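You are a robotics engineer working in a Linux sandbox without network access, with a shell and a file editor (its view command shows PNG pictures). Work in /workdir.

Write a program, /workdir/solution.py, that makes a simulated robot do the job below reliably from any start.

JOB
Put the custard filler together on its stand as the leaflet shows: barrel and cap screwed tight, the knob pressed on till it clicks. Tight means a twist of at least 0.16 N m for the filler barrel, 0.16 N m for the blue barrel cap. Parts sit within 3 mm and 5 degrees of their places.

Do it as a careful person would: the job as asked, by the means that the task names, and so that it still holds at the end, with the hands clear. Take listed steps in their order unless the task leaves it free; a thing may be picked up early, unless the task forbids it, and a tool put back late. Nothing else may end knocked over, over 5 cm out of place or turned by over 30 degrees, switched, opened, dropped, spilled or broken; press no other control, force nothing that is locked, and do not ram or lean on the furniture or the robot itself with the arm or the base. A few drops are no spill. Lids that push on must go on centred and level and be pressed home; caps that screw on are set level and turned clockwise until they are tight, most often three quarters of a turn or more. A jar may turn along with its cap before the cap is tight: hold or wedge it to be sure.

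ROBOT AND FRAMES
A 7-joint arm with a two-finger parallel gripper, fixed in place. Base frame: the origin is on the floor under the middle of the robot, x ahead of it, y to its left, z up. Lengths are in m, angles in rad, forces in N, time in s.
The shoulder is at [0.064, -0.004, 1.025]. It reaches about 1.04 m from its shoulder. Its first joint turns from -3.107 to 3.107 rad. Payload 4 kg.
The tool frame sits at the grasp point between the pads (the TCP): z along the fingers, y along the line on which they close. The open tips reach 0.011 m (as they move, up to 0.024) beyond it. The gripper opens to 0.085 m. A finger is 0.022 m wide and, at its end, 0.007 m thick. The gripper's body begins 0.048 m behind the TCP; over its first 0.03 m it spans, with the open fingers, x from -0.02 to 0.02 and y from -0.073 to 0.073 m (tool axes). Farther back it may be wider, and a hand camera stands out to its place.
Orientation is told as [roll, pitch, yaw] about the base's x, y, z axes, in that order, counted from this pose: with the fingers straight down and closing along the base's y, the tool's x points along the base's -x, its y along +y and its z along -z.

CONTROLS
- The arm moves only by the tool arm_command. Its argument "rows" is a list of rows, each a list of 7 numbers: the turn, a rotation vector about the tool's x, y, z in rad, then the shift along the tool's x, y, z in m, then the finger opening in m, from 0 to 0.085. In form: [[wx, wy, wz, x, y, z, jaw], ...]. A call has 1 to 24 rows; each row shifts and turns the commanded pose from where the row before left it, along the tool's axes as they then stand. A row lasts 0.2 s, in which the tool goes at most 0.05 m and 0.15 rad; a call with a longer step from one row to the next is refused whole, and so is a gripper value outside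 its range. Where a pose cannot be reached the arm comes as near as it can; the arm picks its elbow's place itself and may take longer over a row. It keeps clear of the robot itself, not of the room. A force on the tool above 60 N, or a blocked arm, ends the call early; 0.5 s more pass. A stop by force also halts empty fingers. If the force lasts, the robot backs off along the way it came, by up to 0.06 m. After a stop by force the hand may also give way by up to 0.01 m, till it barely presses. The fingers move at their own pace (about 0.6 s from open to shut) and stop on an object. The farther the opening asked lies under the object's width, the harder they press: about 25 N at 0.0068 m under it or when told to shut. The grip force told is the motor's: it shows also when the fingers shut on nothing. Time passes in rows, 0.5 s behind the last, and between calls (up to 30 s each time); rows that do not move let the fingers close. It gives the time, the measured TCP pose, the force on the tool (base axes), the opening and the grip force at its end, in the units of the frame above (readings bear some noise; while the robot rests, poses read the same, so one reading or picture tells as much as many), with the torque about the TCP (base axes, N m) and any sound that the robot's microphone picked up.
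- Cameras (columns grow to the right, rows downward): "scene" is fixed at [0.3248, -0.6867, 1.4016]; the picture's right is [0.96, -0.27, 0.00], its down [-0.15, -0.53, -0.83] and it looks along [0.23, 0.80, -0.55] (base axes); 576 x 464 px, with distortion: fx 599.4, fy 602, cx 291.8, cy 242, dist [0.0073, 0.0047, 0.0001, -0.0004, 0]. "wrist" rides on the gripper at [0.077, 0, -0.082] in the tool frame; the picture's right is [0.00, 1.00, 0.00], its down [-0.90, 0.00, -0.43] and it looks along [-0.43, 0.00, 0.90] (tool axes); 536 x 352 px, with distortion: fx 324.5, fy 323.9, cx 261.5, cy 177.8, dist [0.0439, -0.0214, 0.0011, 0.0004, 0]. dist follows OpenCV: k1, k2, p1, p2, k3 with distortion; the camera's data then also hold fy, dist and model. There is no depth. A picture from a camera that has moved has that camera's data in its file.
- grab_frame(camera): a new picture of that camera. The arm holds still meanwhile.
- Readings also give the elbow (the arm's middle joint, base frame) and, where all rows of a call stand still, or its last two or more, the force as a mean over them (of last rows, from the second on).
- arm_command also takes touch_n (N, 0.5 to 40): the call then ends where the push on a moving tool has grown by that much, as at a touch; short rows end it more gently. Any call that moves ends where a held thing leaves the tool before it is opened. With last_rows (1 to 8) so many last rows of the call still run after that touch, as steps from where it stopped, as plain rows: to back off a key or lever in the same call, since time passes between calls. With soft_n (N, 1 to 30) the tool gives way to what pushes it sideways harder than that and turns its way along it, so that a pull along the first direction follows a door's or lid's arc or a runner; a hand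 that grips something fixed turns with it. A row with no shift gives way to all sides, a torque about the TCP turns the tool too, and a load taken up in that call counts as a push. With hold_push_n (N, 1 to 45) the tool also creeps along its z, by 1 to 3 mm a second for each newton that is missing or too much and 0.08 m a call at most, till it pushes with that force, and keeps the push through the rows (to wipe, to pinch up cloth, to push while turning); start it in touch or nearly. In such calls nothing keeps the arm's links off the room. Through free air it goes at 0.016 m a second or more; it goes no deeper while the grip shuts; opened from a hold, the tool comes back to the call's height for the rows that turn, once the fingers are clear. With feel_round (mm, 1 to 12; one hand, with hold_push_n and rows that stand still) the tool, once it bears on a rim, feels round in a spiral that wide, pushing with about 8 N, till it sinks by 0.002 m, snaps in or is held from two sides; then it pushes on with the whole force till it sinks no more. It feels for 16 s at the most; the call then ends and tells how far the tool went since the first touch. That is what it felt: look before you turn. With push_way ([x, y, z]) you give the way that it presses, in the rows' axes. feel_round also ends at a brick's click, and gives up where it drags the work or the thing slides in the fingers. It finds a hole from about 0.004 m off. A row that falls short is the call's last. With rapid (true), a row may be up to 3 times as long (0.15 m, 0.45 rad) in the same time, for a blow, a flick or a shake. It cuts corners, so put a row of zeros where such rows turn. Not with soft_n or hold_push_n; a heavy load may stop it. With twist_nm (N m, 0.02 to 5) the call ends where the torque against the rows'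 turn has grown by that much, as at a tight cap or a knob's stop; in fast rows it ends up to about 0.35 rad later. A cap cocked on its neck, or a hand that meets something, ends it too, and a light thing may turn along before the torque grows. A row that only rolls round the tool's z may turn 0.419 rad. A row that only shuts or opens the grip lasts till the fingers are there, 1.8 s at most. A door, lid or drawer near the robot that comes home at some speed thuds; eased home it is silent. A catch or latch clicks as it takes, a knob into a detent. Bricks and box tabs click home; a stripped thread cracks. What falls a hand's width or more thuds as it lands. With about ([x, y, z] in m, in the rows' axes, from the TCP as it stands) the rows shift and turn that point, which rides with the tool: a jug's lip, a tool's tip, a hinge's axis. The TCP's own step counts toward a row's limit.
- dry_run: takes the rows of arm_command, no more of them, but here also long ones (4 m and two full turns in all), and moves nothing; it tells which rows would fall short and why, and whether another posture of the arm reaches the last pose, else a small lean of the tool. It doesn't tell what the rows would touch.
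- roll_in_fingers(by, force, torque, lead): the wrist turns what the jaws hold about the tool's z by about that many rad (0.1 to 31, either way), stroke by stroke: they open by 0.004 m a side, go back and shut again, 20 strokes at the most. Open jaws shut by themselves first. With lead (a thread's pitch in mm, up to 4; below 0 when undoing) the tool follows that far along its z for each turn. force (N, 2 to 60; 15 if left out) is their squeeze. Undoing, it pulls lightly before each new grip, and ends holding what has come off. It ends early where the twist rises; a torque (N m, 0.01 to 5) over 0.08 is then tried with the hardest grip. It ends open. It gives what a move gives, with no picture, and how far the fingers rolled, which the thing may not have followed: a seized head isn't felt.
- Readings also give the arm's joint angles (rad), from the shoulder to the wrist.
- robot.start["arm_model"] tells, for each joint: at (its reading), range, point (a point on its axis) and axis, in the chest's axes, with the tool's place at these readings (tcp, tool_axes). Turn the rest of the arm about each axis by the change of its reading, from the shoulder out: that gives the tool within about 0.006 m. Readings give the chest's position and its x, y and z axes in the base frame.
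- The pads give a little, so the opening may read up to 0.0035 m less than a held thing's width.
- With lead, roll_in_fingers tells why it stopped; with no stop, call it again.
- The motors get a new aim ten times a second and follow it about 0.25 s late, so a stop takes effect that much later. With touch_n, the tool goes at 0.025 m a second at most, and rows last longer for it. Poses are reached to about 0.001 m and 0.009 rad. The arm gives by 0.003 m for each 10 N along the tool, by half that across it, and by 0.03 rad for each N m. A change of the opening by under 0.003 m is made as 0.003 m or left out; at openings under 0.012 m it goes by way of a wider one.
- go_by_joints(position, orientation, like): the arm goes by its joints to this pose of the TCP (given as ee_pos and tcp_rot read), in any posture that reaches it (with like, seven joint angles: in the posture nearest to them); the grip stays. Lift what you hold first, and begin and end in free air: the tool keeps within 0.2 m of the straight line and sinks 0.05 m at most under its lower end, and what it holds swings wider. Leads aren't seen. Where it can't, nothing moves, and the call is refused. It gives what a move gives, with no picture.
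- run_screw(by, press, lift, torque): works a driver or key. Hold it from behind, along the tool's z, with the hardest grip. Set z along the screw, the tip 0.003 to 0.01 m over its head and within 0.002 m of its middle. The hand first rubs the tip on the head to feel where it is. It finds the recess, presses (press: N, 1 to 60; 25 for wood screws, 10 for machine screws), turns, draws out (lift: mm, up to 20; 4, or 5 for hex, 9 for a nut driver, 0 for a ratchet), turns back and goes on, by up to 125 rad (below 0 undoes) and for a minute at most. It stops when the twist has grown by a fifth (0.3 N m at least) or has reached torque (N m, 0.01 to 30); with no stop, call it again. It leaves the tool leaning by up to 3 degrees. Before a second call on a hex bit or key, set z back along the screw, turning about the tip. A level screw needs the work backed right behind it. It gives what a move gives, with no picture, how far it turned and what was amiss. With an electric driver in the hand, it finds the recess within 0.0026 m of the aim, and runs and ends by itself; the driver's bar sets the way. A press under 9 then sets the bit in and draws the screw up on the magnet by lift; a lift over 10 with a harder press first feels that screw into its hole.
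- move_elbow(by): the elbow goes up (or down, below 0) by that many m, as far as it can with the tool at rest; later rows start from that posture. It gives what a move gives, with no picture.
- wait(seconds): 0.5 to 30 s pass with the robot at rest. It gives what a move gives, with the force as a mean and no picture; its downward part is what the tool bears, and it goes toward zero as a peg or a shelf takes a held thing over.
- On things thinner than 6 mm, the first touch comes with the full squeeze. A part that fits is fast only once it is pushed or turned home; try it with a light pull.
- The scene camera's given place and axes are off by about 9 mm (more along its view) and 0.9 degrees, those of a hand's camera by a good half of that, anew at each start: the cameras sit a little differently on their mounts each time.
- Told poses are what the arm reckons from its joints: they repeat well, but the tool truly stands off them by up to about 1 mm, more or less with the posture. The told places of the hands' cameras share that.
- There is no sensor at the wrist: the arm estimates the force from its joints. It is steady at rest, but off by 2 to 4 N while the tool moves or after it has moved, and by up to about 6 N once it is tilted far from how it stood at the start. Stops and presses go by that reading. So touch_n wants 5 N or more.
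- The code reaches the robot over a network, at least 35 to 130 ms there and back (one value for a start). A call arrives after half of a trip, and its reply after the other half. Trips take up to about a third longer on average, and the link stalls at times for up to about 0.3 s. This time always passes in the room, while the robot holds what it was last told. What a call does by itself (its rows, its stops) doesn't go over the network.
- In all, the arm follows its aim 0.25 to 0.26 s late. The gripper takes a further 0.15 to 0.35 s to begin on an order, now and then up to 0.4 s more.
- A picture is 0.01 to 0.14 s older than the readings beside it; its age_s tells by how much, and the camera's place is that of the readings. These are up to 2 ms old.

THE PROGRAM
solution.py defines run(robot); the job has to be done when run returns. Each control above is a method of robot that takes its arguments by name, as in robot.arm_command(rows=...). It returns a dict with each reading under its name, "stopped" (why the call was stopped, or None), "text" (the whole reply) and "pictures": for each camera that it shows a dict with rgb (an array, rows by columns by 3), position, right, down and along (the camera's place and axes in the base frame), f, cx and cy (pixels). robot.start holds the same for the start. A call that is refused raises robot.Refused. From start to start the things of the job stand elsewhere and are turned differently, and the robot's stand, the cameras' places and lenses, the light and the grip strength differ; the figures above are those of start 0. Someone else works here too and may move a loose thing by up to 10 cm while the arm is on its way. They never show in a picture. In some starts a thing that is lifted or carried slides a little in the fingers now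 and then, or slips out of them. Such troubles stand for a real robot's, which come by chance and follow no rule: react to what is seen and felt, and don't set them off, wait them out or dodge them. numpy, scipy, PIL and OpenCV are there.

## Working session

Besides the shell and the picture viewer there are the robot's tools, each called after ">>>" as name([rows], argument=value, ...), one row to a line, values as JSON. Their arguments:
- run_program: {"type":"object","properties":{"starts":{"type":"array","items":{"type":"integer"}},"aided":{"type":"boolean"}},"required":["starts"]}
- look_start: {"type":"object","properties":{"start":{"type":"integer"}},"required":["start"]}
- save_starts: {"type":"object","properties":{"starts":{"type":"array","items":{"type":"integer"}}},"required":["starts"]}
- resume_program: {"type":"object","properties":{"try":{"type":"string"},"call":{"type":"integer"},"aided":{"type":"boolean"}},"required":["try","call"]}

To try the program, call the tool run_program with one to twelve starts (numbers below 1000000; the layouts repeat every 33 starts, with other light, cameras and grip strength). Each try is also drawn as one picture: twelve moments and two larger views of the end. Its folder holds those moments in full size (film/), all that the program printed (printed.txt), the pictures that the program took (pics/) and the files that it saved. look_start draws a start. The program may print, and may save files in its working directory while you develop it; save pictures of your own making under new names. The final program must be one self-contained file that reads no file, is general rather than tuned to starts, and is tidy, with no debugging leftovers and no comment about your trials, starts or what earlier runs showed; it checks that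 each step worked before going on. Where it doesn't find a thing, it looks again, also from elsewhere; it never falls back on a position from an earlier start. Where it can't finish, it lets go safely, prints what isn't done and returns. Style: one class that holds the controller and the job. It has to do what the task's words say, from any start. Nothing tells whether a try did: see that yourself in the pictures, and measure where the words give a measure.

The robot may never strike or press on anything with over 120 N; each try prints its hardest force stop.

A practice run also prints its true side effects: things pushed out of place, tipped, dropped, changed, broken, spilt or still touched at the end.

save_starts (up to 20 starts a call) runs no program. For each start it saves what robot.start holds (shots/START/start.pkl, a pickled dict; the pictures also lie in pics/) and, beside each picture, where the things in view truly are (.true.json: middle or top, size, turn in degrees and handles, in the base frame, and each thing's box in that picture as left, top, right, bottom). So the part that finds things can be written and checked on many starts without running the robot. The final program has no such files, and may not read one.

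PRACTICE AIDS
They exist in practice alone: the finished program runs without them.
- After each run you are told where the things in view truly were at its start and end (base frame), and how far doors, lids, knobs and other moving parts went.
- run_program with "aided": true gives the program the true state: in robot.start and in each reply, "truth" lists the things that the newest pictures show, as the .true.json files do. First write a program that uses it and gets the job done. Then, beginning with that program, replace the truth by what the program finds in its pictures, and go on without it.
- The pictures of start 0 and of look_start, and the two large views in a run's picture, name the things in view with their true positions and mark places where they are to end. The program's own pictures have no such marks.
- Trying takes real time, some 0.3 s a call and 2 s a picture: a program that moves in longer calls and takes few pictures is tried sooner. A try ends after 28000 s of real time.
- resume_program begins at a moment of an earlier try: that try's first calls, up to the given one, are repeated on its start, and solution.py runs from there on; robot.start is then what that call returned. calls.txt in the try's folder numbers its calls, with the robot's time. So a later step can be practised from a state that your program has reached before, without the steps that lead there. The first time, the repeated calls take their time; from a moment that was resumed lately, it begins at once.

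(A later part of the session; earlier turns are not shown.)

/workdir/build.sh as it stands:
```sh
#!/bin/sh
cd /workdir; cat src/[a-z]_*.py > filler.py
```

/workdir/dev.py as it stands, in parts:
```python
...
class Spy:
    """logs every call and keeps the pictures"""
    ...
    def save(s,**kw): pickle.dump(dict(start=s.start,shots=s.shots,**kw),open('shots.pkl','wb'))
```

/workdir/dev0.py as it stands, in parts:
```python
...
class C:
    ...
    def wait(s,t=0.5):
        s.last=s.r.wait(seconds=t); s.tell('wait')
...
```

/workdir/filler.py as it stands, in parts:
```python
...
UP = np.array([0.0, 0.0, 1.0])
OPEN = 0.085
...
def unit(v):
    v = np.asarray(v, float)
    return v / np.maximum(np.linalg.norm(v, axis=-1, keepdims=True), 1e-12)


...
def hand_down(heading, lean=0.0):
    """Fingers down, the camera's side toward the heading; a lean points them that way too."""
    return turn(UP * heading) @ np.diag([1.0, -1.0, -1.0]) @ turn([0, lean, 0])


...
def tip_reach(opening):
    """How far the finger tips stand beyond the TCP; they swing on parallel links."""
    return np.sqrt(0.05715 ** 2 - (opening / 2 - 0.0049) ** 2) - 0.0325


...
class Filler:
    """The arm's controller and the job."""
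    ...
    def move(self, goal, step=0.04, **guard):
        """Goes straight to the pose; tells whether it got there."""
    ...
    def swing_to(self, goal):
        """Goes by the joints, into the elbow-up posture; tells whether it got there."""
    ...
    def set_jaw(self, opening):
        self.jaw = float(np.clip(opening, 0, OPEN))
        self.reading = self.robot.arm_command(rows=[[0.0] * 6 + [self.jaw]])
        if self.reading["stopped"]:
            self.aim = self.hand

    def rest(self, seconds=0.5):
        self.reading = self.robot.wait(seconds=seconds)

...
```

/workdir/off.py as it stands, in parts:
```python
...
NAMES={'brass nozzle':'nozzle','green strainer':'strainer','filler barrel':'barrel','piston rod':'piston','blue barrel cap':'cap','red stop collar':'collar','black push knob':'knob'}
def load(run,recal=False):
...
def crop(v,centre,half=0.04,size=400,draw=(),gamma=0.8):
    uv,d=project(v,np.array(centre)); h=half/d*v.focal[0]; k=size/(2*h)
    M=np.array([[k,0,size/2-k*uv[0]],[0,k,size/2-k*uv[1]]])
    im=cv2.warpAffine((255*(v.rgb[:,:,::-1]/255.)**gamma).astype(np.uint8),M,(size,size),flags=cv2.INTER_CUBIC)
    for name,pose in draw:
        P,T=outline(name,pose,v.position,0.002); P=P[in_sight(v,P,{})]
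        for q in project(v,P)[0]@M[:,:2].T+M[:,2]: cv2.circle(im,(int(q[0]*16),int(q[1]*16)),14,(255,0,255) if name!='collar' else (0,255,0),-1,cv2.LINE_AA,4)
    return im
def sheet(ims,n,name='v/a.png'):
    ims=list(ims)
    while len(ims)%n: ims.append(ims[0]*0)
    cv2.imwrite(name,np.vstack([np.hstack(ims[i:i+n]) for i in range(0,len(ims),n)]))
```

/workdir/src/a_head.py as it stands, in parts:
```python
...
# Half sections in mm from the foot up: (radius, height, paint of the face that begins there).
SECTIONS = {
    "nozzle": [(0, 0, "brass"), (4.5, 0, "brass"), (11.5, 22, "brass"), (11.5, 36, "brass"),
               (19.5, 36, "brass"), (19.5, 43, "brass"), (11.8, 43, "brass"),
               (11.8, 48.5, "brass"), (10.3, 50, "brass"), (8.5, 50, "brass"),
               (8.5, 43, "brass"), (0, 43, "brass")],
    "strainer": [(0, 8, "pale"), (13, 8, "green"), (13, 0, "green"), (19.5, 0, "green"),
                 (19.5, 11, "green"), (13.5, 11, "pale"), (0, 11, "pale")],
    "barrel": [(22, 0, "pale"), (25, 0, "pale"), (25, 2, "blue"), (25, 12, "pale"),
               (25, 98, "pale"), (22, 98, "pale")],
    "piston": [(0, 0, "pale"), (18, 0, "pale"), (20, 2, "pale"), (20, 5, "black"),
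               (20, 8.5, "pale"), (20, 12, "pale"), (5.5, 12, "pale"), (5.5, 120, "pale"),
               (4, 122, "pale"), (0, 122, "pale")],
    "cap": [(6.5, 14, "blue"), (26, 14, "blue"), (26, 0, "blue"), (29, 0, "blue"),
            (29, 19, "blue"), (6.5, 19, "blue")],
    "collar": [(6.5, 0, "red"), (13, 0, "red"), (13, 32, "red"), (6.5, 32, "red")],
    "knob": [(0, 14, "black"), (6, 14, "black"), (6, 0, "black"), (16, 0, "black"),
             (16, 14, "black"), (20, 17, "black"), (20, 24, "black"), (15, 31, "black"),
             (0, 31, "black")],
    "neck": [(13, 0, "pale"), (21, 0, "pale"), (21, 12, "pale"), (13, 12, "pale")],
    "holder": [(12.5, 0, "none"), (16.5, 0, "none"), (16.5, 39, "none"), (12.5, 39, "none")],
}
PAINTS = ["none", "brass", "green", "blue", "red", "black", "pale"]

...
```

```bash
cd /workdir; cut -c1-220 runs/010_*/log.txt
```

```text
open 1.162 -0.01 0.1 [] [('filler bar', 175.0, 0.923), ('filler sta', -90.0, 0.847), ('filler bar', 175.0, 0.923), ('filler sta', -90.0, 0.847)]
back 2.365 0.03 0.1 [] 
fwd 2.264 -0.01 0.1 [] 
rest 2.264 -0.02 0.1 [] 
shut 2.264 -0.03 35.5 [] 
rest 2.264 -0.02 35.4 [] [('filler bar', 175.0, 0.923), ('filler sta', -90.0, 0.847), ('filler bar', 175.0, 0.923), ('filler sta', -90.0, 0.847)]
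0 2.241 0.23 35.8 [] 
1 2.208 0.09 35.7 [] 
2 2.184 0.22 35.8 [] [('filler bar', 170.0, 0.923), ('filler sta', -90.0, 0.847), ('filler bar', 170.0, 0.923), ('filler sta', -90.0, 0.847)]
3 2.157 0.64 35.7 [] 
4 2.129 0.62 35.3 [] 
5 2.098 0.47 35.8 [] [('filler bar', 169.0, 0.923), ('filler sta', -90.0, 0.847), ('filler bar', 169.0, 0.923), ('filler sta', -90.0, 0.847)]
6 2.07 0.43 35.0 [] 
7 2.03 0.31 34.4 [] 
8 2.007 0.29 33.7 [] [('filler bar', 169.0, 0.923), ('filler sta', -90.0, 0.847), ('filler bar', 169.0, 0.923), ('filler sta', -90.0, 0.847)]
9 1.983 0.61 33.3 [] 
10 1.955 0.76 33.2 [] 
11 1.927 0.85 33.3 [] [('filler bar', 168.0, 0.923), ('filler sta', -91.0, 0.847), ('filler bar', 168.0, 0.923), ('filler sta', -91.0, 0.847)]
12 1.822 0.79 35.4 [] 
13 1.719 0.57 35.7 [] 
14 1.611 0.33 35.2 [] [('filler bar', 166.0, 0.923), ('filler sta', -93.0, 0.847), ('filler bar', 166.0, 0.923), ('filler sta', -93.0, 0.847)]
15 1.52 0.57 34.0 [] 
16 1.424 0.74 35.1 [] 
17 1.316 0.43 35.3 [] [('filler bar', 161.0, 0.923), ('filler sta', -97.0, 0.847), ('filler bar', 161.0, 0.923), ('filler sta', -97.0, 0.847)]
18 1.213 0.23 35.5 [] 
19 1.108 0.24 35.8 [] 
20 1.002 0.06 35.8 [] [('filler bar', 146.0, 0.923), ('filler sta', -113.0, 0.847), ('filler bar', 146.0, 0.923), ('filler sta', -113.0, 0.847)]
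21 0.902 0.1 35.6 [] 
22 0.804 0.07 35.4 [] 
23 0.712 0.26 35.9 [] [('filler bar', 131.0, 0.923), ('filler sta', -128.0, 0.847), ('filler bar', 131.0, 0.923), ('filler sta', -128.0, 0.847)]
```

```bash
cd /workdir; cat > solution.py <<'E'
import sys; sys.path.insert(0,'/workdir')
import numpy as np
def run(robot):
    sys.stdout=open('log.txt','w',buffering=1)
    def rep(s,x,t=False):
        T=''
        if t:
            T=[q['yaw'] for q in robot.grab_frame(camera='wrist')['truth'] if q['name'] in('filler barrel','filler stand')]
        print(s,x['tcp_rot'][2],x['ee_pos'][2],'T',x['torque'][2],'F',x['force'][2],x['grip_force'],[l[:60] for l in x['text'].split('\n')[9:] if not l.startswith(('joint','elbow','chest','stops so','mean'))],T)
    rep('open',robot.wait(seconds=0.5),True)
    rep('back',robot.arm_command(rows=[[0,0,-0.3,0,0,0,0.07]]*4))
    rep('fwd',robot.arm_command(rows=[[0,0,0.05,0,0,0,0.07]]*2))
    rep('shut',robot.arm_command(rows=[[0,0,0,0,0,0,0.0]]))
    rep('rest',robot.wait(seconds=0.5),True)
    for k in range(16):
        x=robot.arm_command(rows=[[0,0,0.03,0,0,0,0.0]]*2+[[0,0,0,0,0,0,0.0]]*2,hold_push_n=10); rep(k,x,True)
    for k in range(3):
        x=robot.arm_command(rows=[[0,0,0.02,0,0,0,0.0]]*12,hold_push_n=10,twist_nm=0.5); rep('tw',x,True)
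    rep('open',robot.arm_command(rows=[[0,0,0,0,0,0,0.07]]),True)
E
```

```text
(no output)
```

>>> resume_program(try="009_start11", call=141, aided=true)

```text
start 11: the program ran to its end; ended at 317 s after 47 calls; force stops 0; side effects: none; picture: runs/011_start11/film.png
truly, at the start (base frame, m): brass nozzle middle [0.419, -0.109, 0.833], turned 135.0 degrees; green strainer middle [0.584, 0.304, 0.813], turned -174.0 degrees; piston rod middle [0.418, 0.134, 0.869], turned -158.0 degrees; red stop collar middle [0.477, -0.146, 0.824], turned -115.0 degrees; filler barrel middle [0.58, 0.245, 0.857], turned -90.0 degrees; blue barrel cap middle [0.45, 0.276, 0.817], turned 148.0 degrees; black push knob middle [0.498, -0.231, 0.823], turned 41.0 degrees; filler stand middle [0.53, 0.03, 0.847], turned -90.0 degrees; yellow prep board middle [0.53, 0.03, 0.823], turned -90.0 degrees; filler leaflet middle [0.765, 0.03, 0.933], turned -90.0 degrees
truly, at the end (base frame, m): brass nozzle middle [0.531, 0.031, 0.875], turned 135.0 degrees; green strainer middle [0.53, 0.031, 0.899], turned -174.0 degrees; piston rod middle [0.418, 0.134, 0.869], turned -158.0 degrees; red stop collar middle [0.477, -0.146, 0.824], turned -115.0 degrees; filler barrel middle [0.53, 0.03, 0.923], turned 169.0 degrees; blue barrel cap middle [0.45, 0.276, 0.817], turned 148.0 degrees; black push knob middle [0.498, -0.231, 0.823], turned 41.0 degrees; filler stand middle [0.53, 0.03, 0.847], turned -90.0 degrees; yellow prep board middle [0.53, 0.03, 0.823], turned -90.0 degrees; filler leaflet middle [0.765, 0.03, 0.933], turned -90.0 degrees; cracker sandwich middle [0.722, 0.348, 0.836], turned -180.0 degrees; cracker sandwich middle [0.722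, 0.348, 0.815], turned 179.0 degrees; empty sachet middle [0.602, 0.41, 0.8], its own corners [[0.577, 0.451, 0.8], [0.58, 0.368, 0.8], [0.626, 0.371, 0.8], [0.624, 0.452, 0.8]], 100% lying open; cracker sandwich middle [0.787, 0.352, 0.858], turned 90.0 degrees; cracker sandwich middle [0.787, 0.348, 0.836], turned -91.0 degrees; cracker sandwich middle [0.726, 0.399, 0.858], turned 89.0 degrees
```

```bash
cd /workdir; cut -c1-200 $(ls -d runs/* | tail -1)/log.txt
```

```text
open 0.852 0.9794 T 0.0 F -1.0 0.1 [] [-142.0, -90.0]
back 2.056 0.9794 T 0.01 F -0.5 0.1 [] 
fwd 1.953 0.979 T 0.03 F -0.5 0.0 [] 
shut 1.953 0.9793 T 0.09 F -0.6 35.8 [] 
rest 1.953 0.9793 T 0.09 F -0.6 34.8 [] [-143.0, -90.0]
0 1.897 0.9793 T 0.02 F 9.9 35.6 [] [-146.0, -90.0]
1 1.838 0.9793 T 0.08 F 10.0 35.8 [] [-149.0, -90.0]
2 1.78 0.9792 T 0.0 F 9.8 35.3 [] [-152.0, -90.0]
3 1.718 0.9788 T 0.13 F 10.3 35.3 [] [-156.0, -90.0]
4 1.656 0.9788 T 0.07 F 8.8 35.5 [] [-160.0, -90.0]
5 1.599 0.9787 T 0.05 F 8.9 35.2 [] [-163.0, -90.0]
6 1.539 0.9787 T 0.07 F 10.7 35.4 [] [-166.0, -90.0]
7 1.482 0.9787 T 0.12 F 9.1 35.4 [] [-170.0, -90.0]
8 1.419 0.9787 T 0.12 F 9.1 35.3 [] [-173.0, -90.0]
9 1.365 0.9786 T 0.18 F 10.3 35.4 [] [-176.0, -90.0]
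10 1.302 0.9786 T 0.2 F 10.5 35.4 [] [-180.0, -90.0]
11 1.246 0.9786 T 0.28 F 8.9 35.3 [] [177.0, -90.0]
12 1.185 0.9785 T 0.2 F 10.1 35.3 [] [173.0, -90.0]
13 1.126 0.9785 T 0.25 F 8.8 35.5 [] [170.0, -90.0]
14 1.079 0.9783 T 0.78 F 10.1 35.9 [] [169.0, -90.0]
15 1.016 0.9782 T 0.76 F 9.7 35.6 [] [169.0, -90.0]
tw 0.78 0.9761 T 0.69 F 9.0 34.4 [] [169.0, -90.0]
tw 0.528 0.9741 T 0.39 F 9.7 35.7 [] [169.0, -90.0]
tw 0.363 0.9735 T 0.03 F 0.6 34.3 ['stopped in row 10: the torque grew by the amount asked; the '] [169.0, -90.0]
open 0.363 0.9735 T -0.01 F 0.0 0.1 [] [169.0, -90.0]
```

```bash
cd /workdir; sed -i 's/^FINGER = .*/FINGER = [0.0, 0.0106, 0.011, 0.011, 0.0097]/' src/c_vision.py; ./build.sh; cat > t6.py <<'E'
from off import *
c,V,D=load('runs/009_start11',True); print(c.mount)
print([(i,v.tag) for i,v in enumerate(V) if i>7])
S=np.array([0.53,0.03,0]); ims=[]
Z=dict(nozzle=.85,strainer=.8935,barrel=.874,piston=.908,cap=.96,collar=.979,knob=1.018)
for n,k in NAMES.items():
    W=[v for v in V if v.tag==n+' done']
    zc={'nozzle':.888,'strainer':.895,'barrel':.925,'piston':.98,'cap':.975,'collar':1.0,'knob':1.03}[k]
    ims.append(crop(W[0],S+UP*zc,0.06 if k in('barrel','piston') else 0.036,400))
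W=[v for v in V if v.tag=='brass nozzle over']; ims.append(crop(V[0],S+UP*.85,0.12,400))
sheet(ims,4)
E
python3 t6.py
```

```text
[ 0.0043  0.0024  0.0009 -0.0005 -0.0006 -0.0024]
[(8, 'filler barrel near'), (9, 'filler barrel held'), (10, 'filler barrel held'), (11, 'brass nozzle near'), (12, 'brass nozzle held'), (13, 'brass nozzle over'), (14, 'brass nozzle on'), (15, 'brass nozzle done'), (16, 'brass nozzle done'), (17, 'green strainer near'), (18, 'green strainer held'), (19, 'green strainer over'), (20, 'green strainer on'), (21, 'green strainer done'), (22, 'green strainer done'), (23, 'filler barrel near'), (24, 'filler barrel held'), (25, 'filler barrel over'), (26, 'filler barrel on'), (27, 'filler barrel on'), (28, 'filler barrel on'), (29, 'filler barrel on'), (30, 'filler barrel done'), (31, 'filler barrel done'), (32, 'piston rod near'), (33, 'piston rod held'), (34, 'piston rod over'), (35, 'piston rod on'), (36, 'piston rod done'), (37, 'piston rod done'), (38, 'blue barrel cap near'), (39, 'blue barrel cap held'), (40, 'blue barrel cap over'), (41, 'blue barrel cap on'), (42, 'blue barrel cap on'), (43, 'blue barrel cap on'), (44, 'blue barrel cap on'), (45, 'blue barrel cap done'), (46, 'blue barrel cap done'), (47, 'red stop collar near'), (48, 'red stop collar held'), (49, 'red stop collar over'), (50, 'red stop collar on'), (51, 'red stop collar done'), (52, 'red stop collar done'), (53, 'black push knob near'), (54, 'black push knob held'), (55, 'black push knob over'), (56, 'black push knob on'), (57, 'black push knob done'), (58, 'black push knob done')]
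```

View /workdir/v/a.png

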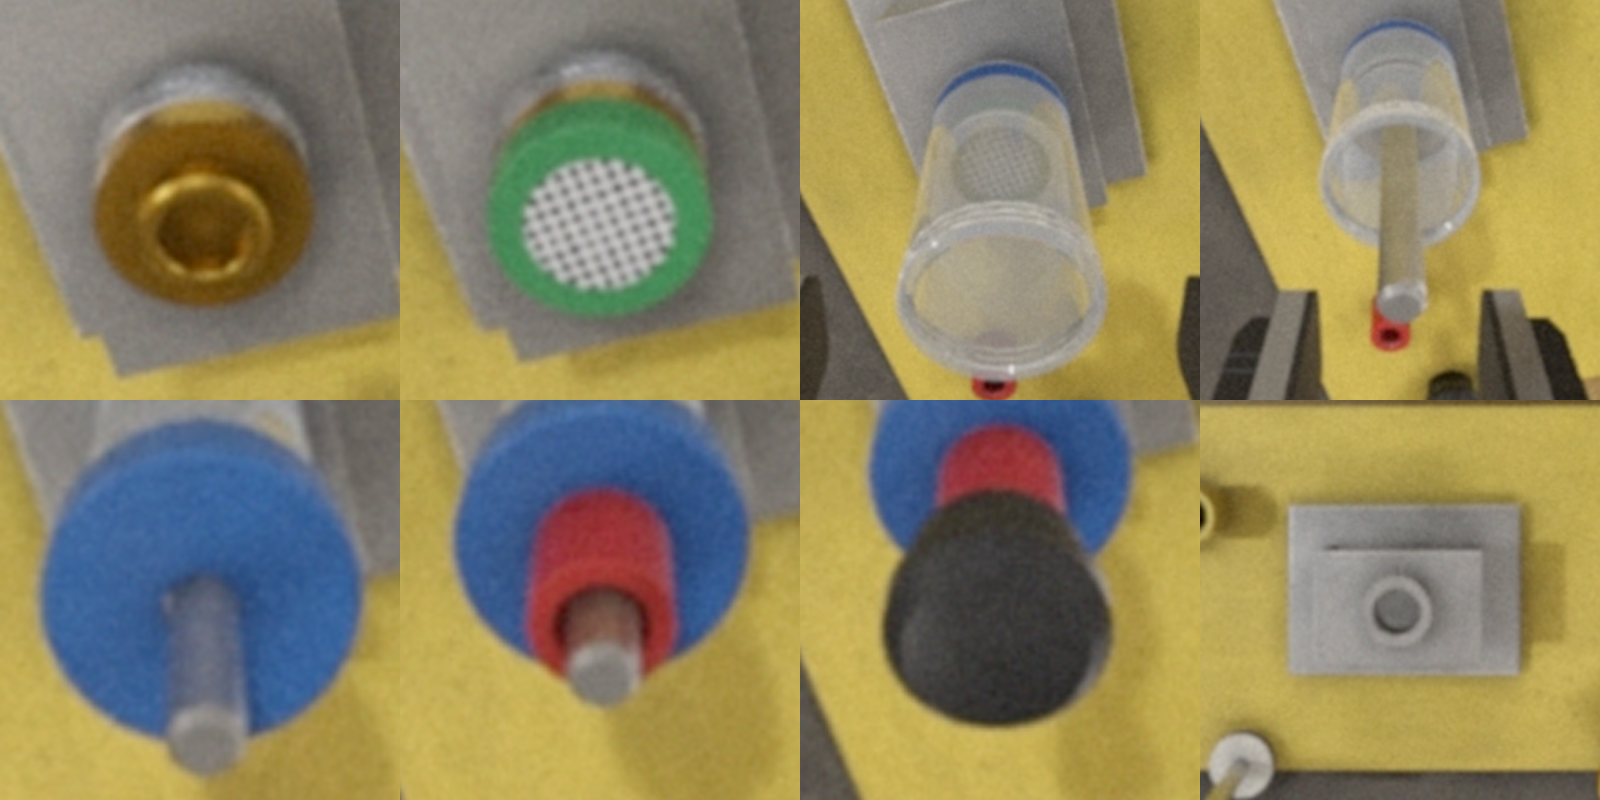

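```bash
cd /workdir; grep -n "shot 10" runs/009_start11/calls.log | cut -c1-60; cat > solution.py <<'E'
import sys; sys.path.insert(0,'/workdir')
from dev import *
from filler import *
def run(robot):
    sys.stdout=open('log.txt','w',buffering=1)
    D=pickle.load(open('/workdir/runs/009_start11/shots.pkl','rb'))
    r=Spy(robot); c=Filler(SimpleNamespace(start=D['start'])); c.robot=r; c.rest(); c.aim=c.hand
    def hop(g,z=1.0):
        a=c.aim; z=max(z,g[0][2])
        if a[0][2]<z: c.move((np.r_[a[0][:2],z],a[1]))
        ok=c.move((np.r_[g[0][:2],z],g[1])) 
        if ok and g[0][2]<z: ok=c.move(g)
        if not ok: print('short',r.n,g[0])
        return ok
    def joints(p,R):
        a=Rotation.from_matrix(R @ np.diag([-1.0, 1.0, -1.0])).as_euler("xyz")
        try: c.reading=r.go_by_joints(position=list(map(float,p)),orientation=a.tolist())
        except Exception as e: print('refused',e); return False
        c.aim=c.hand; return True
    cam=D['start']['pictures']['scene']; P=np.array(cam['position']); al,ri,dn=(unit(cam[k]) for k in('along','right','down'))
    dn=unit(np.cross(al,ri)); ri=np.cross(dn,al)
    T={t['name']:t for t in D['start']['truth']}; T['filler barrel']['centre']=[0.5606,-0.1353,0.857]
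    for n,tipz,dia,psi in [('brass nozzle',.040,.039,0),('green strainer',.005,.039,0),('filler barrel',.085,.05,0),('piston rod',.105,.011,0),('blue barrel cap',.010,.058,0),('red stop collar',.024,.026,0),('black push knob',.018,.04,0)]:
        t=T[n]; foot=np.array(t['centre']); foot[2]-=t['size'][2]/2
        g=(foot+UP*(tipz+tip_reach(dia)),hand_down(psi))
        c.set_jaw(min(dia+0.02,OPEN)); hop((g[0]+UP*0.04,g[1]),1.02); c.move(g,step=0.02); c.set_jaw(dia-0.008); c.rest()
        c.move((g[0]+UP*0.2,g[1])); hop((np.array([0.3,0.4,1.2]),hand_down(0.9)))
        r.tag=n+' show'
        back=g[0][2]-t['centre'][2]
        for k,ang in enumerate((1.0,0.0,-0.5)):
            z=-np.cos(ang)*dn-np.sin(ang)*al
            y=unit(np.cross(z,ri)) if k==1 else ri
            for s in (1,-1):
                R=np.c_[np.cross(s*y,z),s*y,z]
                if (k==1 or R[:,0]@al>0) and joints(P+al*(0.21 if t['size'][2]>0.06 else 0.12)-z*back,R):
                    c.rest(); r.grab_frame(camera='scene'); break
        if not c.swing_to((np.array([0.3,0.4,1.2]),hand_down(0.9))): print('no way back'); break
        hop((g[0]+UP*0.002,g[1]),1.1); c.set_jaw(min(dia+0.02,OPEN)); c.move((g[0]+UP*0.1,g[1]))
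    r.save(truth=T)
E
```

```text
49:49 shot 10 filler barrel held
```

>>> resume_program(try="009_start11", call=49)

```text
start 11: the program ran to its end; ended at 260 s after 132 calls; force stops 0; side effects: none; picture: runs/012_start11/film.png
truly, at the start (base frame, m): brass nozzle middle [0.419, -0.109, 0.833], turned 135.0 degrees; green strainer middle [0.584, 0.304, 0.813], turned -174.0 degrees; piston rod middle [0.418, 0.134, 0.869], turned -158.0 degrees; red stop collar middle [0.477, -0.146, 0.824], turned -115.0 degrees; filler barrel middle [0.58, 0.245, 0.857], turned -90.0 degrees; blue barrel cap middle [0.45, 0.276, 0.817], turned 148.0 degrees; black push knob middle [0.498, -0.231, 0.823], turned 41.0 degrees; filler stand middle [0.53, 0.03, 0.847], turned -90.0 degrees; yellow prep board middle [0.53, 0.03, 0.823], turned -90.0 degrees; filler leaflet middle [0.765, 0.03, 0.933], turned -90.0 degrees
truly, at the end (base frame, m): brass nozzle middle [0.42, -0.108, 0.833], turned 135.0 degrees; green strainer middle [0.575, 0.439, 0.806], turned 74.0 degrees; piston rod middle [0.416, 0.133, 0.869], turned -167.0 degrees; red stop collar middle [0.476, -0.146, 0.824], turned -103.0 degrees; filler barrel middle [0.562, -0.134, 0.857], turned 169.0 degrees; blue barrel cap middle [0.449, 0.267, 0.817], turned 143.0 degrees; black push knob middle [0.498, -0.231, 0.823], turned 44.0 degrees; filler stand middle [0.53, 0.03, 0.847], turned -90.0 degrees; yellow prep board middle [0.53, 0.03, 0.823], turned -90.0 degrees; cracker middle [0.743, -0.368, 0.811], turned -66.0 degrees; cracker middle [0.786, -0.387, 0.82], turned -54.0 degrees; cracker middle [0.815, -0.348, 0.818], turned -40.0 degrees; filler leaflet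 middle [0.765, 0.03, 0.933], turned -90.0 degrees; cracker middle [0.811, -0.45, 0.807], turned -70.0 degrees; cracker middle [0.804, -0.471, 0.822], turned -75.0 degrees; cracker box middle [0.877, -0.38, 0.843], turned -66.0 degrees
```

```bash
cd /workdir; R=$(ls -d runs/* | tail -1); echo $R; cat $R/log.txt | cut -c1-200; cat > t5.py <<E
import pickle,cv2,numpy as np
from off import sheet
D=pickle.load(open('$R/shots.pkl','rb'))
ims=[]
for s in D['shots']:
    if s['cam']=='scene':
        im=s['pic']['rgb'][32:432,88:488,::-1].copy(); cv2.putText(im,str(len(ims)),(5,15),0,0.5,(0,255,255),1); ims.append(im)
print(len(ims)); sheet(ims[:12],4,'v/a.png'); len(ims)>12 and sheet(ims[12:],4,'v/b.png')
E
python3 t5.py
```

```text
runs/012_start11
refused it found no way there; nothing moved
refused it found no way there; nothing moved
refused it found no way there; nothing moved
refused it found no way there; nothing moved
refused it found no way there; nothing moved
refused it found no way there; nothing moved
refused it found no way there; nothing moved
refused it found no way there; nothing moved
short 28 [0.584  0.304  0.8373]
refused it found no way there; nothing moved
refused it found no way there; nothing moved
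refused it found no way there; nothing moved
refused it found no way there; nothing moved
refused it found no way there; nothing moved
refused it found no way there; nothing moved
refused it found no way there; nothing moved
refused it found no way there; nothing moved
refused it found no way there; nothing moved
refused it found no way there; nothing moved
refused it found no way there; nothing moved
refused it found no way there; nothing moved
refused it found no way there; nothing moved
refused it found no way there; nothing moved
refused it found no way there; nothing moved
refused it found no way there; nothing moved
refused it found no way there; nothing moved
refused it found no way there; nothing moved
refused it found no way there; nothing moved
refused it found no way there; nothing moved
0Traceback (most recent call last):
  File "/workdir/t5.py", line 8, in <module>
    print(len(ims)); sheet(ims[:12],4,'v/a.png'); len(ims)>12 and sheet(ims[12:],4,'v/b.png')
                     ~~~~~^^^^^^^^^^^^^^^^^^^^^^
  File "/workdir/off.py", line 28, in sheet
    cv2.imwrite(name,np.vstack([np.hstack(ims[i:i+n]) for i in range(0,len(ims),n)]))
                     ~~~~~~~~~^^^^^^^^^^^^^^^^^^^^^^^^^^^^^^^^^^^^^^^^^^^^^^^^^^^^^^
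    return _nx.concatenate(arrs, 0, dtype=dtype, casting=casting)
           ~~~~~~~~~~~~~~~^^^^^^^^^^^^^^^^^^^^^^^^^^^^^^^^^^^^^^^
ValueError: need at least one array to concatenate
```

View /workdir/v/a.png

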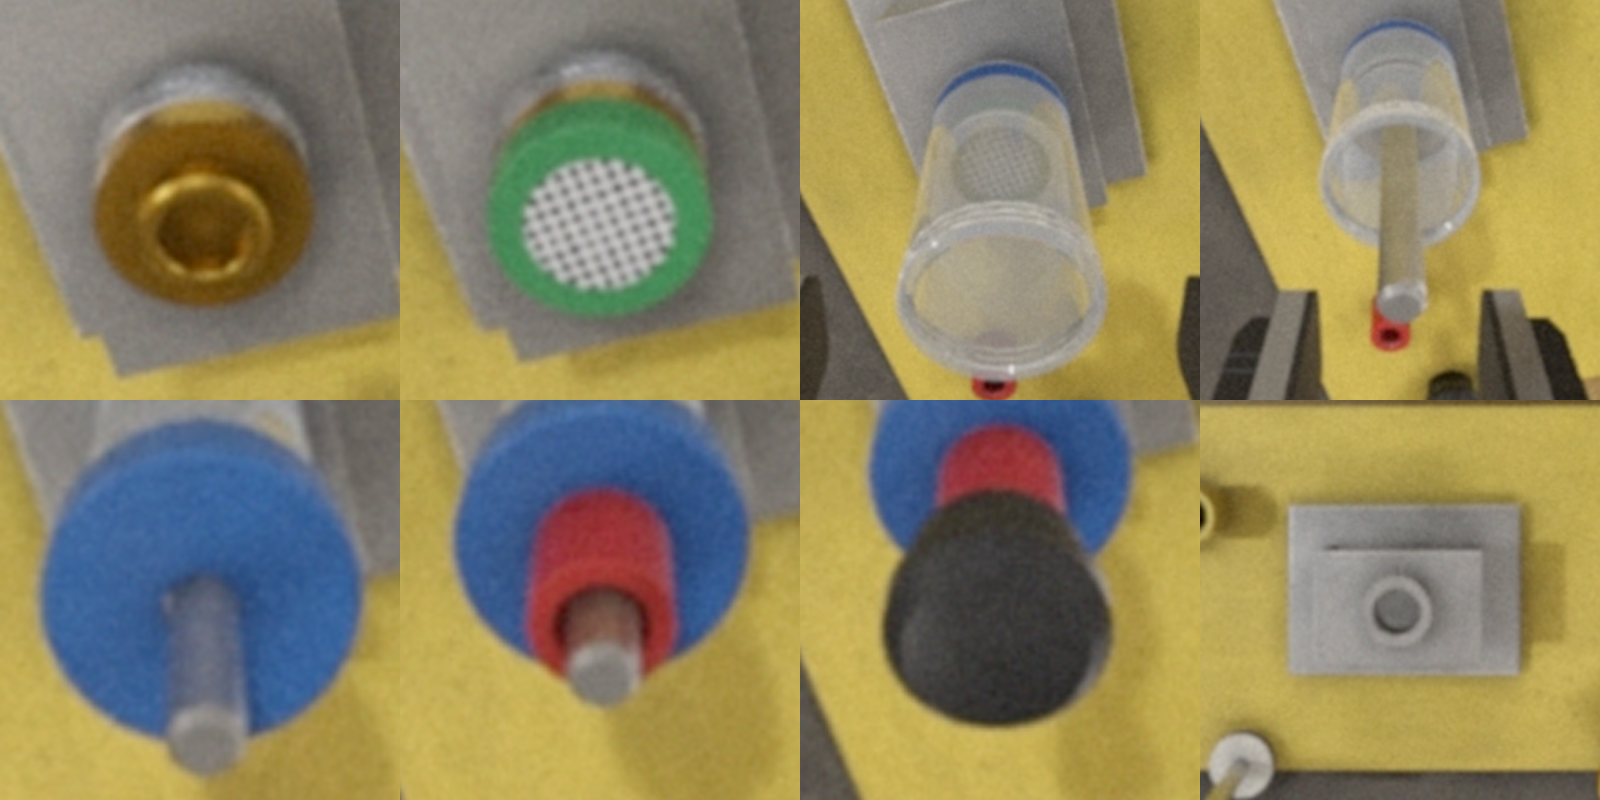

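```bash
cd /workdir; sed -n '20,32p' runs/012_start11/calls.log | cut -c1-250; python3 - <<'E'
import pickle,numpy as np
o=[]
for s in range(36):
    S=pickle.load(open(f'shots/{s}/start.pkl','rb')); c=S['pictures']['scene']; p=np.array(c['position'])+0.15*np.array(c['along'])
    o.append((round(np.linalg.norm(p-[0.064,0,1.025]),2),s,p.round(2).tolist()))
print(sorted(o)[:12])
E
```

```text
20 arm_ {'rows': 4} t=111.1 p=[0.584, 0.3036, 0.8758] r=[0.0, 0.001, -3.142] F=[-1.7, 1.3, 0.4] T=[-0.08, -0.3, -0.12] o=0.0597 g=0.1 
21 arm_ {'rows': 3} t=112.3 p=[0.5842, 0.3042, 0.8362] r=[0.0, 0.001, -3.14] F=[-0.8, 0.8, 0.5] T=[-0.04, -0.06, 0.04] o=0.0597 g=0.0 
22 arm_ {'rows': 1} t=113.9 p=[0.5839, 0.3041, 0.8356] r=[0.0, 0.001, -3.14] F=[-0.7, 0.9, 0.1] T=[-0.03, -0.09, 0.02] o=0.0388 g=32.3 
23 wait {'seconds': 0.5} t=115.0 p=[0.5839, 0.3041, 0.8356] r=[0.0, 0.001, -3.14] F=[-0.8, 0.9, 0.0] T=[-0.03, -0.11, 0.01] o=0.0388 g=31.1 
24 arm_ {'rows': 6} t=116.8 p=[0.5831, 0.3037, 1.0356] r=[0.0, 0.001, -3.142] F=[-0.3, 0.5, -1.1] T=[0.0, -0.06, 0.01] o=0.0384 g=31.6 
25 arm_ {'rows': 5} t=118.3 p=[0.5835, 0.3041, 1.1264] r=[-0.002, 0.001, -3.14] F=[-1.1, 0.9, -0.2] T=[-0.13, -0.19, 0.06] o=0.0384 g=31.1 out of reach, approached as far as the arm can: row 3 (row 3: joint 6 at its end (1 is at the shoulder); short 
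26 arm_ {'rows': 8} t=120.6 p=[0.2995, 0.4001, 1.1995] r=[0.0, -0.002, -2.246] F=[0.6, 0.7, -0.6] T=[-0.02, 0.05, -0.02] o=0.0384 g=31.3 
27 go_b {} t=122.2 p=[0.3004, 0.4004, 1.1999] r=[0.0, 0.0, -2.246] F=[-0.6, 0.5, -1.4] T=[0.02, -0.15, 0.02] o=0.0384 g=31.4 
28 arm_ {'rows': 8} t=124.3 p=[0.5678, 0.3092, 1.1055] r=[-0.004, -0.002, -3.087] F=[-2.8, 0.5, -1.1] T=[-0.07, -0.47, 0.02] o=0.0308 g=0.0 heard: thud | stopped in row 8: the held thing left the tool; the commanded pose is now the measured one
29 arm_ {'rows': 1} t=125.3 p=[0.5679, 0.3092, 1.1055] r=[-0.004, 0.0, -3.087] F=[-2.2, 1.0, -1.3] T=[-0.14, -0.25, -0.02] o=0.0589 g=0.0 
30 arm_ {'rows': 5} t=126.9 p=[0.5842, 0.3042, 0.9354] r=[-0.004, -0.002, 3.138] F=[-1.4, -0.3, -0.4] T=[0.14, -0.27, -0.03] o=0.0589 g=0.0 
31 arm_ {'rows': 1} t=128.1 p=[0.5841, 0.3041, 0.9352] r=[-0.004, -0.002, 3.138] F=[-1.4, -0.1, -0.8] T=[0.12, -0.25, 0.02] o=0.0699 g=0.0 
32 arm_ {'rows': 3} t=129.3 p=[0.5838, 0.3039, 1.0201] r=[-0.004, 0.0, 3.138] F=[-1.3, 1.3, -1.0] T=[-0.11, -0.3, -0.05] o=0.0699 g=0.0 
[(np.float64(0.53), 18, [0.21, 0.37, 1.38]), (np.float64(0.55), 13, [0.16, 0.43, 1.35]), (np.float64(0.55), 25, [0.23, 0.42, 1.34]), (np.float64(0.56), 27, [0.12, -0.49, 1.3]), (np.float64(0.56), 29, [0.3, 0.23, 1.48]), (np.float64(0.56), 32, [0.18, 0.42, 1.39]), (np.float64(0.57), 26, [0.29, 0.44, 1.31]), (np.float64(0.6), 3, [0.23, -0.34, 1.48]), (np.float64(0.6), 33, [0.14, 0.46, 1.4]), (np.float64(0.61), 19, [0.17, 0.51, 1.34]), (np.float64(0.63), 35, [0.28, -0.31, 1.52]), (np.float64(0.65), 1, [0.31, 0.41, 1.46])]
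```

```bash
cd /workdir; python3 - <<'E'
s=open('solution.py').read()
s=s.replace("D=pickle.load(open('/workdir/runs/009_start11/shots.pkl','rb'))","D=dict(start=robot.start); import json,glob")
s=s.replace("c.rest(); c.aim=c.hand","c.swing_to((np.array([0.45,0,1.18]),hand_down(0)))")
s=s.replace("T={t['name']:t for t in D['start']['truth']}; T['filler barrel']['centre']=[0.5606,-0.1353,0.857]","T={t['name']:t for t in json.load(open(glob.glob('/workdir/shots/13/pics/*scene*.true.json')[0]))['things']}")
s=s.replace("('filler barrel',.085,.05,0),","").replace("hop((np.array([0.3,0.4,1.2]),hand_down(0.9)))","hop((np.array([0.4,0.25,1.15]),hand_down(0.5)),1.05)").replace("np.array([0.3,0.4,1.2]),hand_down(0.9)","np.array([0.4,0.25,1.15]),hand_down(0.5)")
s=s.replace("z=-np.cos(ang)*dn-np.sin(ang)*al","z=np.cos(ang)*dn-np.sin(ang)*al").replace("enumerate((1.0,0.0,-0.5))","enumerate((0.8,0.0,-0.45))").replace("(k==1 or R[:,0]@al>0)","(k==1 or R[:,0]@al>0)").replace("a[1]))\n        ok","a[1]))\n        ok").replace(",1.1); c.set_jaw",",1.03); c.set_jaw")
s=s.replace("z=max(z,g[0][2])\n        if a[0][2]<z:","z=max(z,g[0][2])\n        if a[0][2]<min(z,1.0):").replace("c.move((np.r_[a[0][:2],z],a[1]))","c.move((np.r_[a[0][:2],min(z,1.0)],a[1]))")
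open('solution.py','w').write(s)
E
```

```text
(no output)
```

>>> run_program(starts=[13], aided=true)

```text
start 13: the program ran to its end; ended at 247 s after 114 calls; force stops 0; side effects: none; picture: runs/013_start13/film.png
truly, at the start (base frame, m): brass nozzle middle [0.511, 0.196, 0.833], turned -75.0 degrees; green strainer middle [0.713, 0.224, 0.813], turned -105.0 degrees; piston rod middle [0.657, -0.145, 0.869], turned -54.0 degrees; red stop collar middle [0.715, -0.247, 0.824], turned 47.0 degrees; filler barrel middle [0.519, 0.11, 0.833], turned -68.0 degrees; blue barrel cap middle [0.603, 0.134, 0.817], turned -36.0 degrees; black push knob middle [0.52, -0.208, 0.823], turned -101.0 degrees; filler stand middle [0.63, -0.02, 0.847], turned -90.0 degrees
truly, at the end (base frame, m): brass nozzle middle [0.511, 0.196, 0.833], turned -75.0 degrees; green strainer middle [0.678, 0.223, 0.813], turned -102.0 degrees; piston rod middle [0.658, -0.146, 0.869], turned -54.0 degrees; red stop collar middle [0.688, -0.204, 0.824], turned 39.0 degrees; filler barrel middle [0.519, 0.105, 0.833], turned -91.0 degrees; blue barrel cap middle [0.604, 0.134, 0.817], turned -35.0 degrees; black push knob middle [0.519, -0.208, 0.823], turned -100.0 degrees; filler stand middle [0.63, -0.02, 0.847], turned -90.0 degrees; yellow prep board middle [0.63, -0.02, 0.823], turned -90.0 degrees; filler leaflet middle [0.865, -0.02, 0.933], turned -90.0 degrees; cracker middle [0.843, -0.418, 0.811], turned -66.0 degrees; cracker middle [0.886, -0.437, 0.82], turned -54.0 degrees
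```

```bash
cd /workdir; R=$(ls -d runs/* | tail -1); echo $R; sort $R/log.txt | uniq -c | cut -c1-200; sed -i "s#runs/012_start11#$R#" t5.py; python3 t5.py
```

```text
runs/013_start13
     12 refused it found no way there; nothing moved
      1 short 20 [0.713  0.224  0.8753]
      1 short 31 [0.713  0.224  0.8373]
      1 short 72 [ 0.715  -0.247   0.8961]
      1 short 83 [ 0.715  -0.247   0.8581]
7
```

View /workdir/v/a.png

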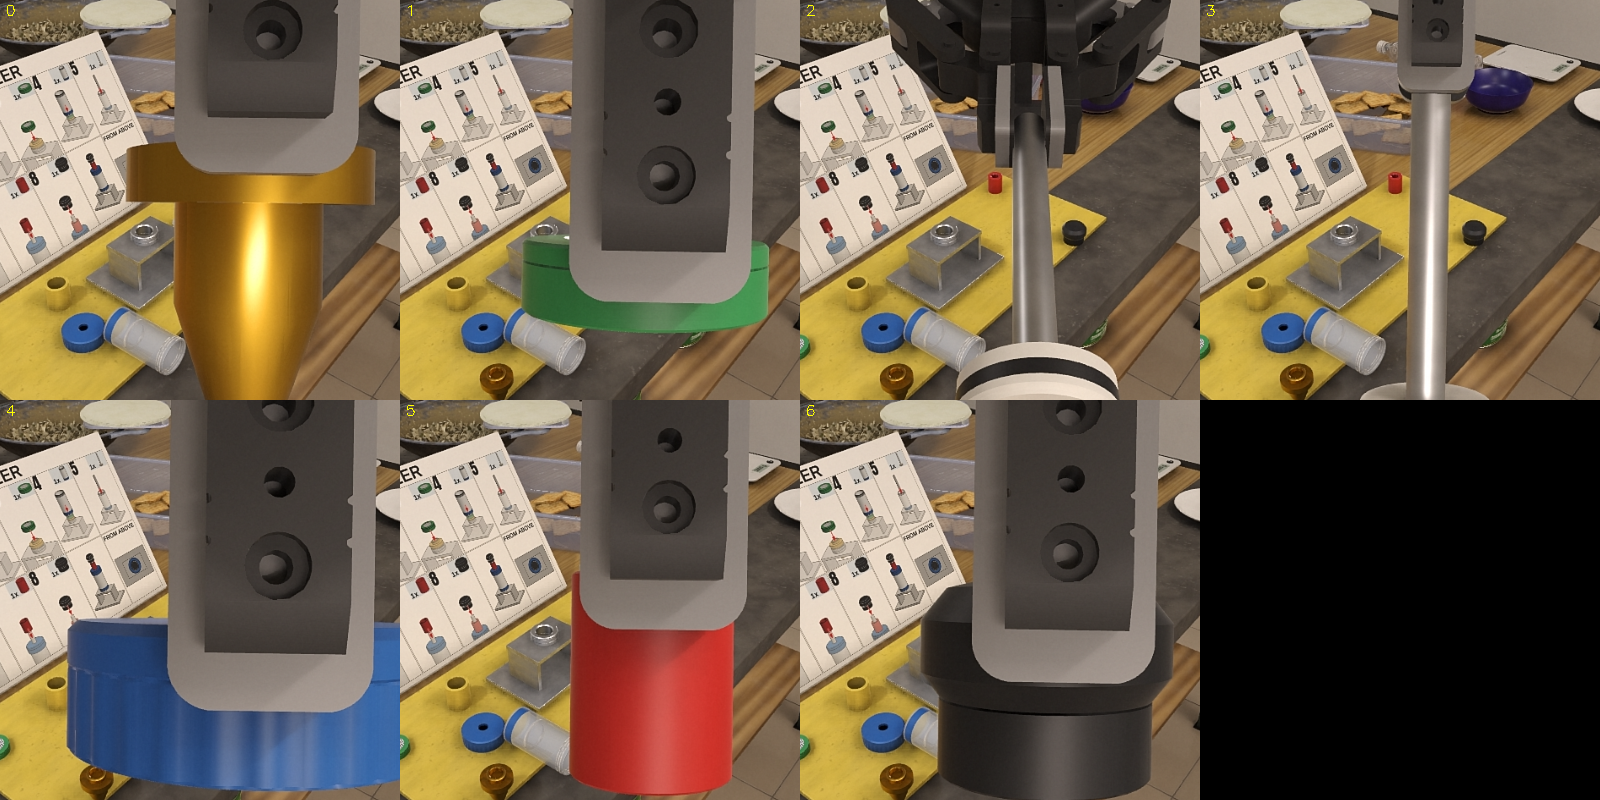

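```bash
cd /workdir; python3 - <<'E'
s=open('src/a_head.py').read()
a=s.index('SECTIONS = {'); b=s.index('PAINTS =')
s=s[:a]+'''SECTIONS = {
    "nozzle": [(0, 0, "brass"), (5, 0, "brass"), (11.5, 20, "brass"), (11.5, 36, "brass"),
               (19.5, 36, "brass"), (19.5, 44, "brass"), (11.5, 44, "brass"),
               (11.5, 49, "brass"), (8.5, 50, "brass"), (8.5, 45, "brass"), (0, 45, "brass")],
    "strainer": [(0, 8, "green"), (12.5, 8, "green"), (12.5, 0, "green"), (19.5, 0, "green"),
                 (19.5, 11, "green"), (13.5, 11, "pale"), (0, 11, "pale")],
    "barrel": [(22, 0, "pale"), (25, 0, "pale"), (25, 2, "blue"), (25, 12, "pale"),
               (25, 98, "pale"), (22, 98, "pale")],
    "piston": [(0, 0, "pale"), (18, 0, "pale"), (20, 2, "pale"), (20, 5, "black"),
               (20, 8.5, "pale"), (20, 12, "pale"), (6, 12, "pale"), (6, 120, "pale"),
               (4.2, 122, "pale"), (0, 122, "pale")],
    "cap": [(6.6, 15, "blue"), (25.5, 15, "blue"), (25.5, 0, "blue"), (29, 0, "blue"),
            (29, 18.6, "blue"), (6.6, 19, "blue")],
    "collar": [(6.5, 2, "red"), (8.6, 0, "red"), (13, 0, "red"), (13, 32, "red"),
               (8.6, 32, "red"), (6.5, 30, "red")],
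    "knob": [(0, 12, "black"), (6.3, 12, "black"), (6.3, 0, "black"), (17, 0, "black"),
             (17, 12, "black"), (20, 16, "black"), (20, 24, "black"), (15, 31, "black"),
             (0, 31, "black")],
    "neck": [(13, 0, "pale"), (21, 0, "pale"), (21, 12, "pale"), (13, 12, "pale")],
    "holder": [(12.5, 0, "none"), (16.5, 0, "none"), (16.5, 39, "none"), (12.5, 39, "none")],
}
'''+s[b:]
open('src/a_head.py','w').write(s)
E
./build.sh; cat > t6.py <<'E'
from off import *
ims=[]
c,V,D=load('runs/009_start11')
S=np.array([0.53,0.03,0])
for i in (24,26,33,35): 
    v=V[i]; ims.append(cv2.resize(v.rgb[60:352,120:412,::-1],(400,400),interpolation=cv2.INTER_CUBIC))
for run in ('runs/007_start0','runs/007_start3'):
    c,V,D=load(run,True); t=D['truth']['filler barrel']['centre']
    for v in [v for v in V if v.tag=='filler barrel'][:1]: ims.append(crop(v,t,0.06,400))
    S=np.array(D['truth']['filler stand']['centre']); S[2]=.874
    for v in [v for v in V if v.tag=='neck'][:1]: ims.append(crop(v,S+UP*.006,0.03,400,[('neck',(S,UP))]))
sheet(ims,4)
E
python3 t6.py
```

```text
(no output)
```

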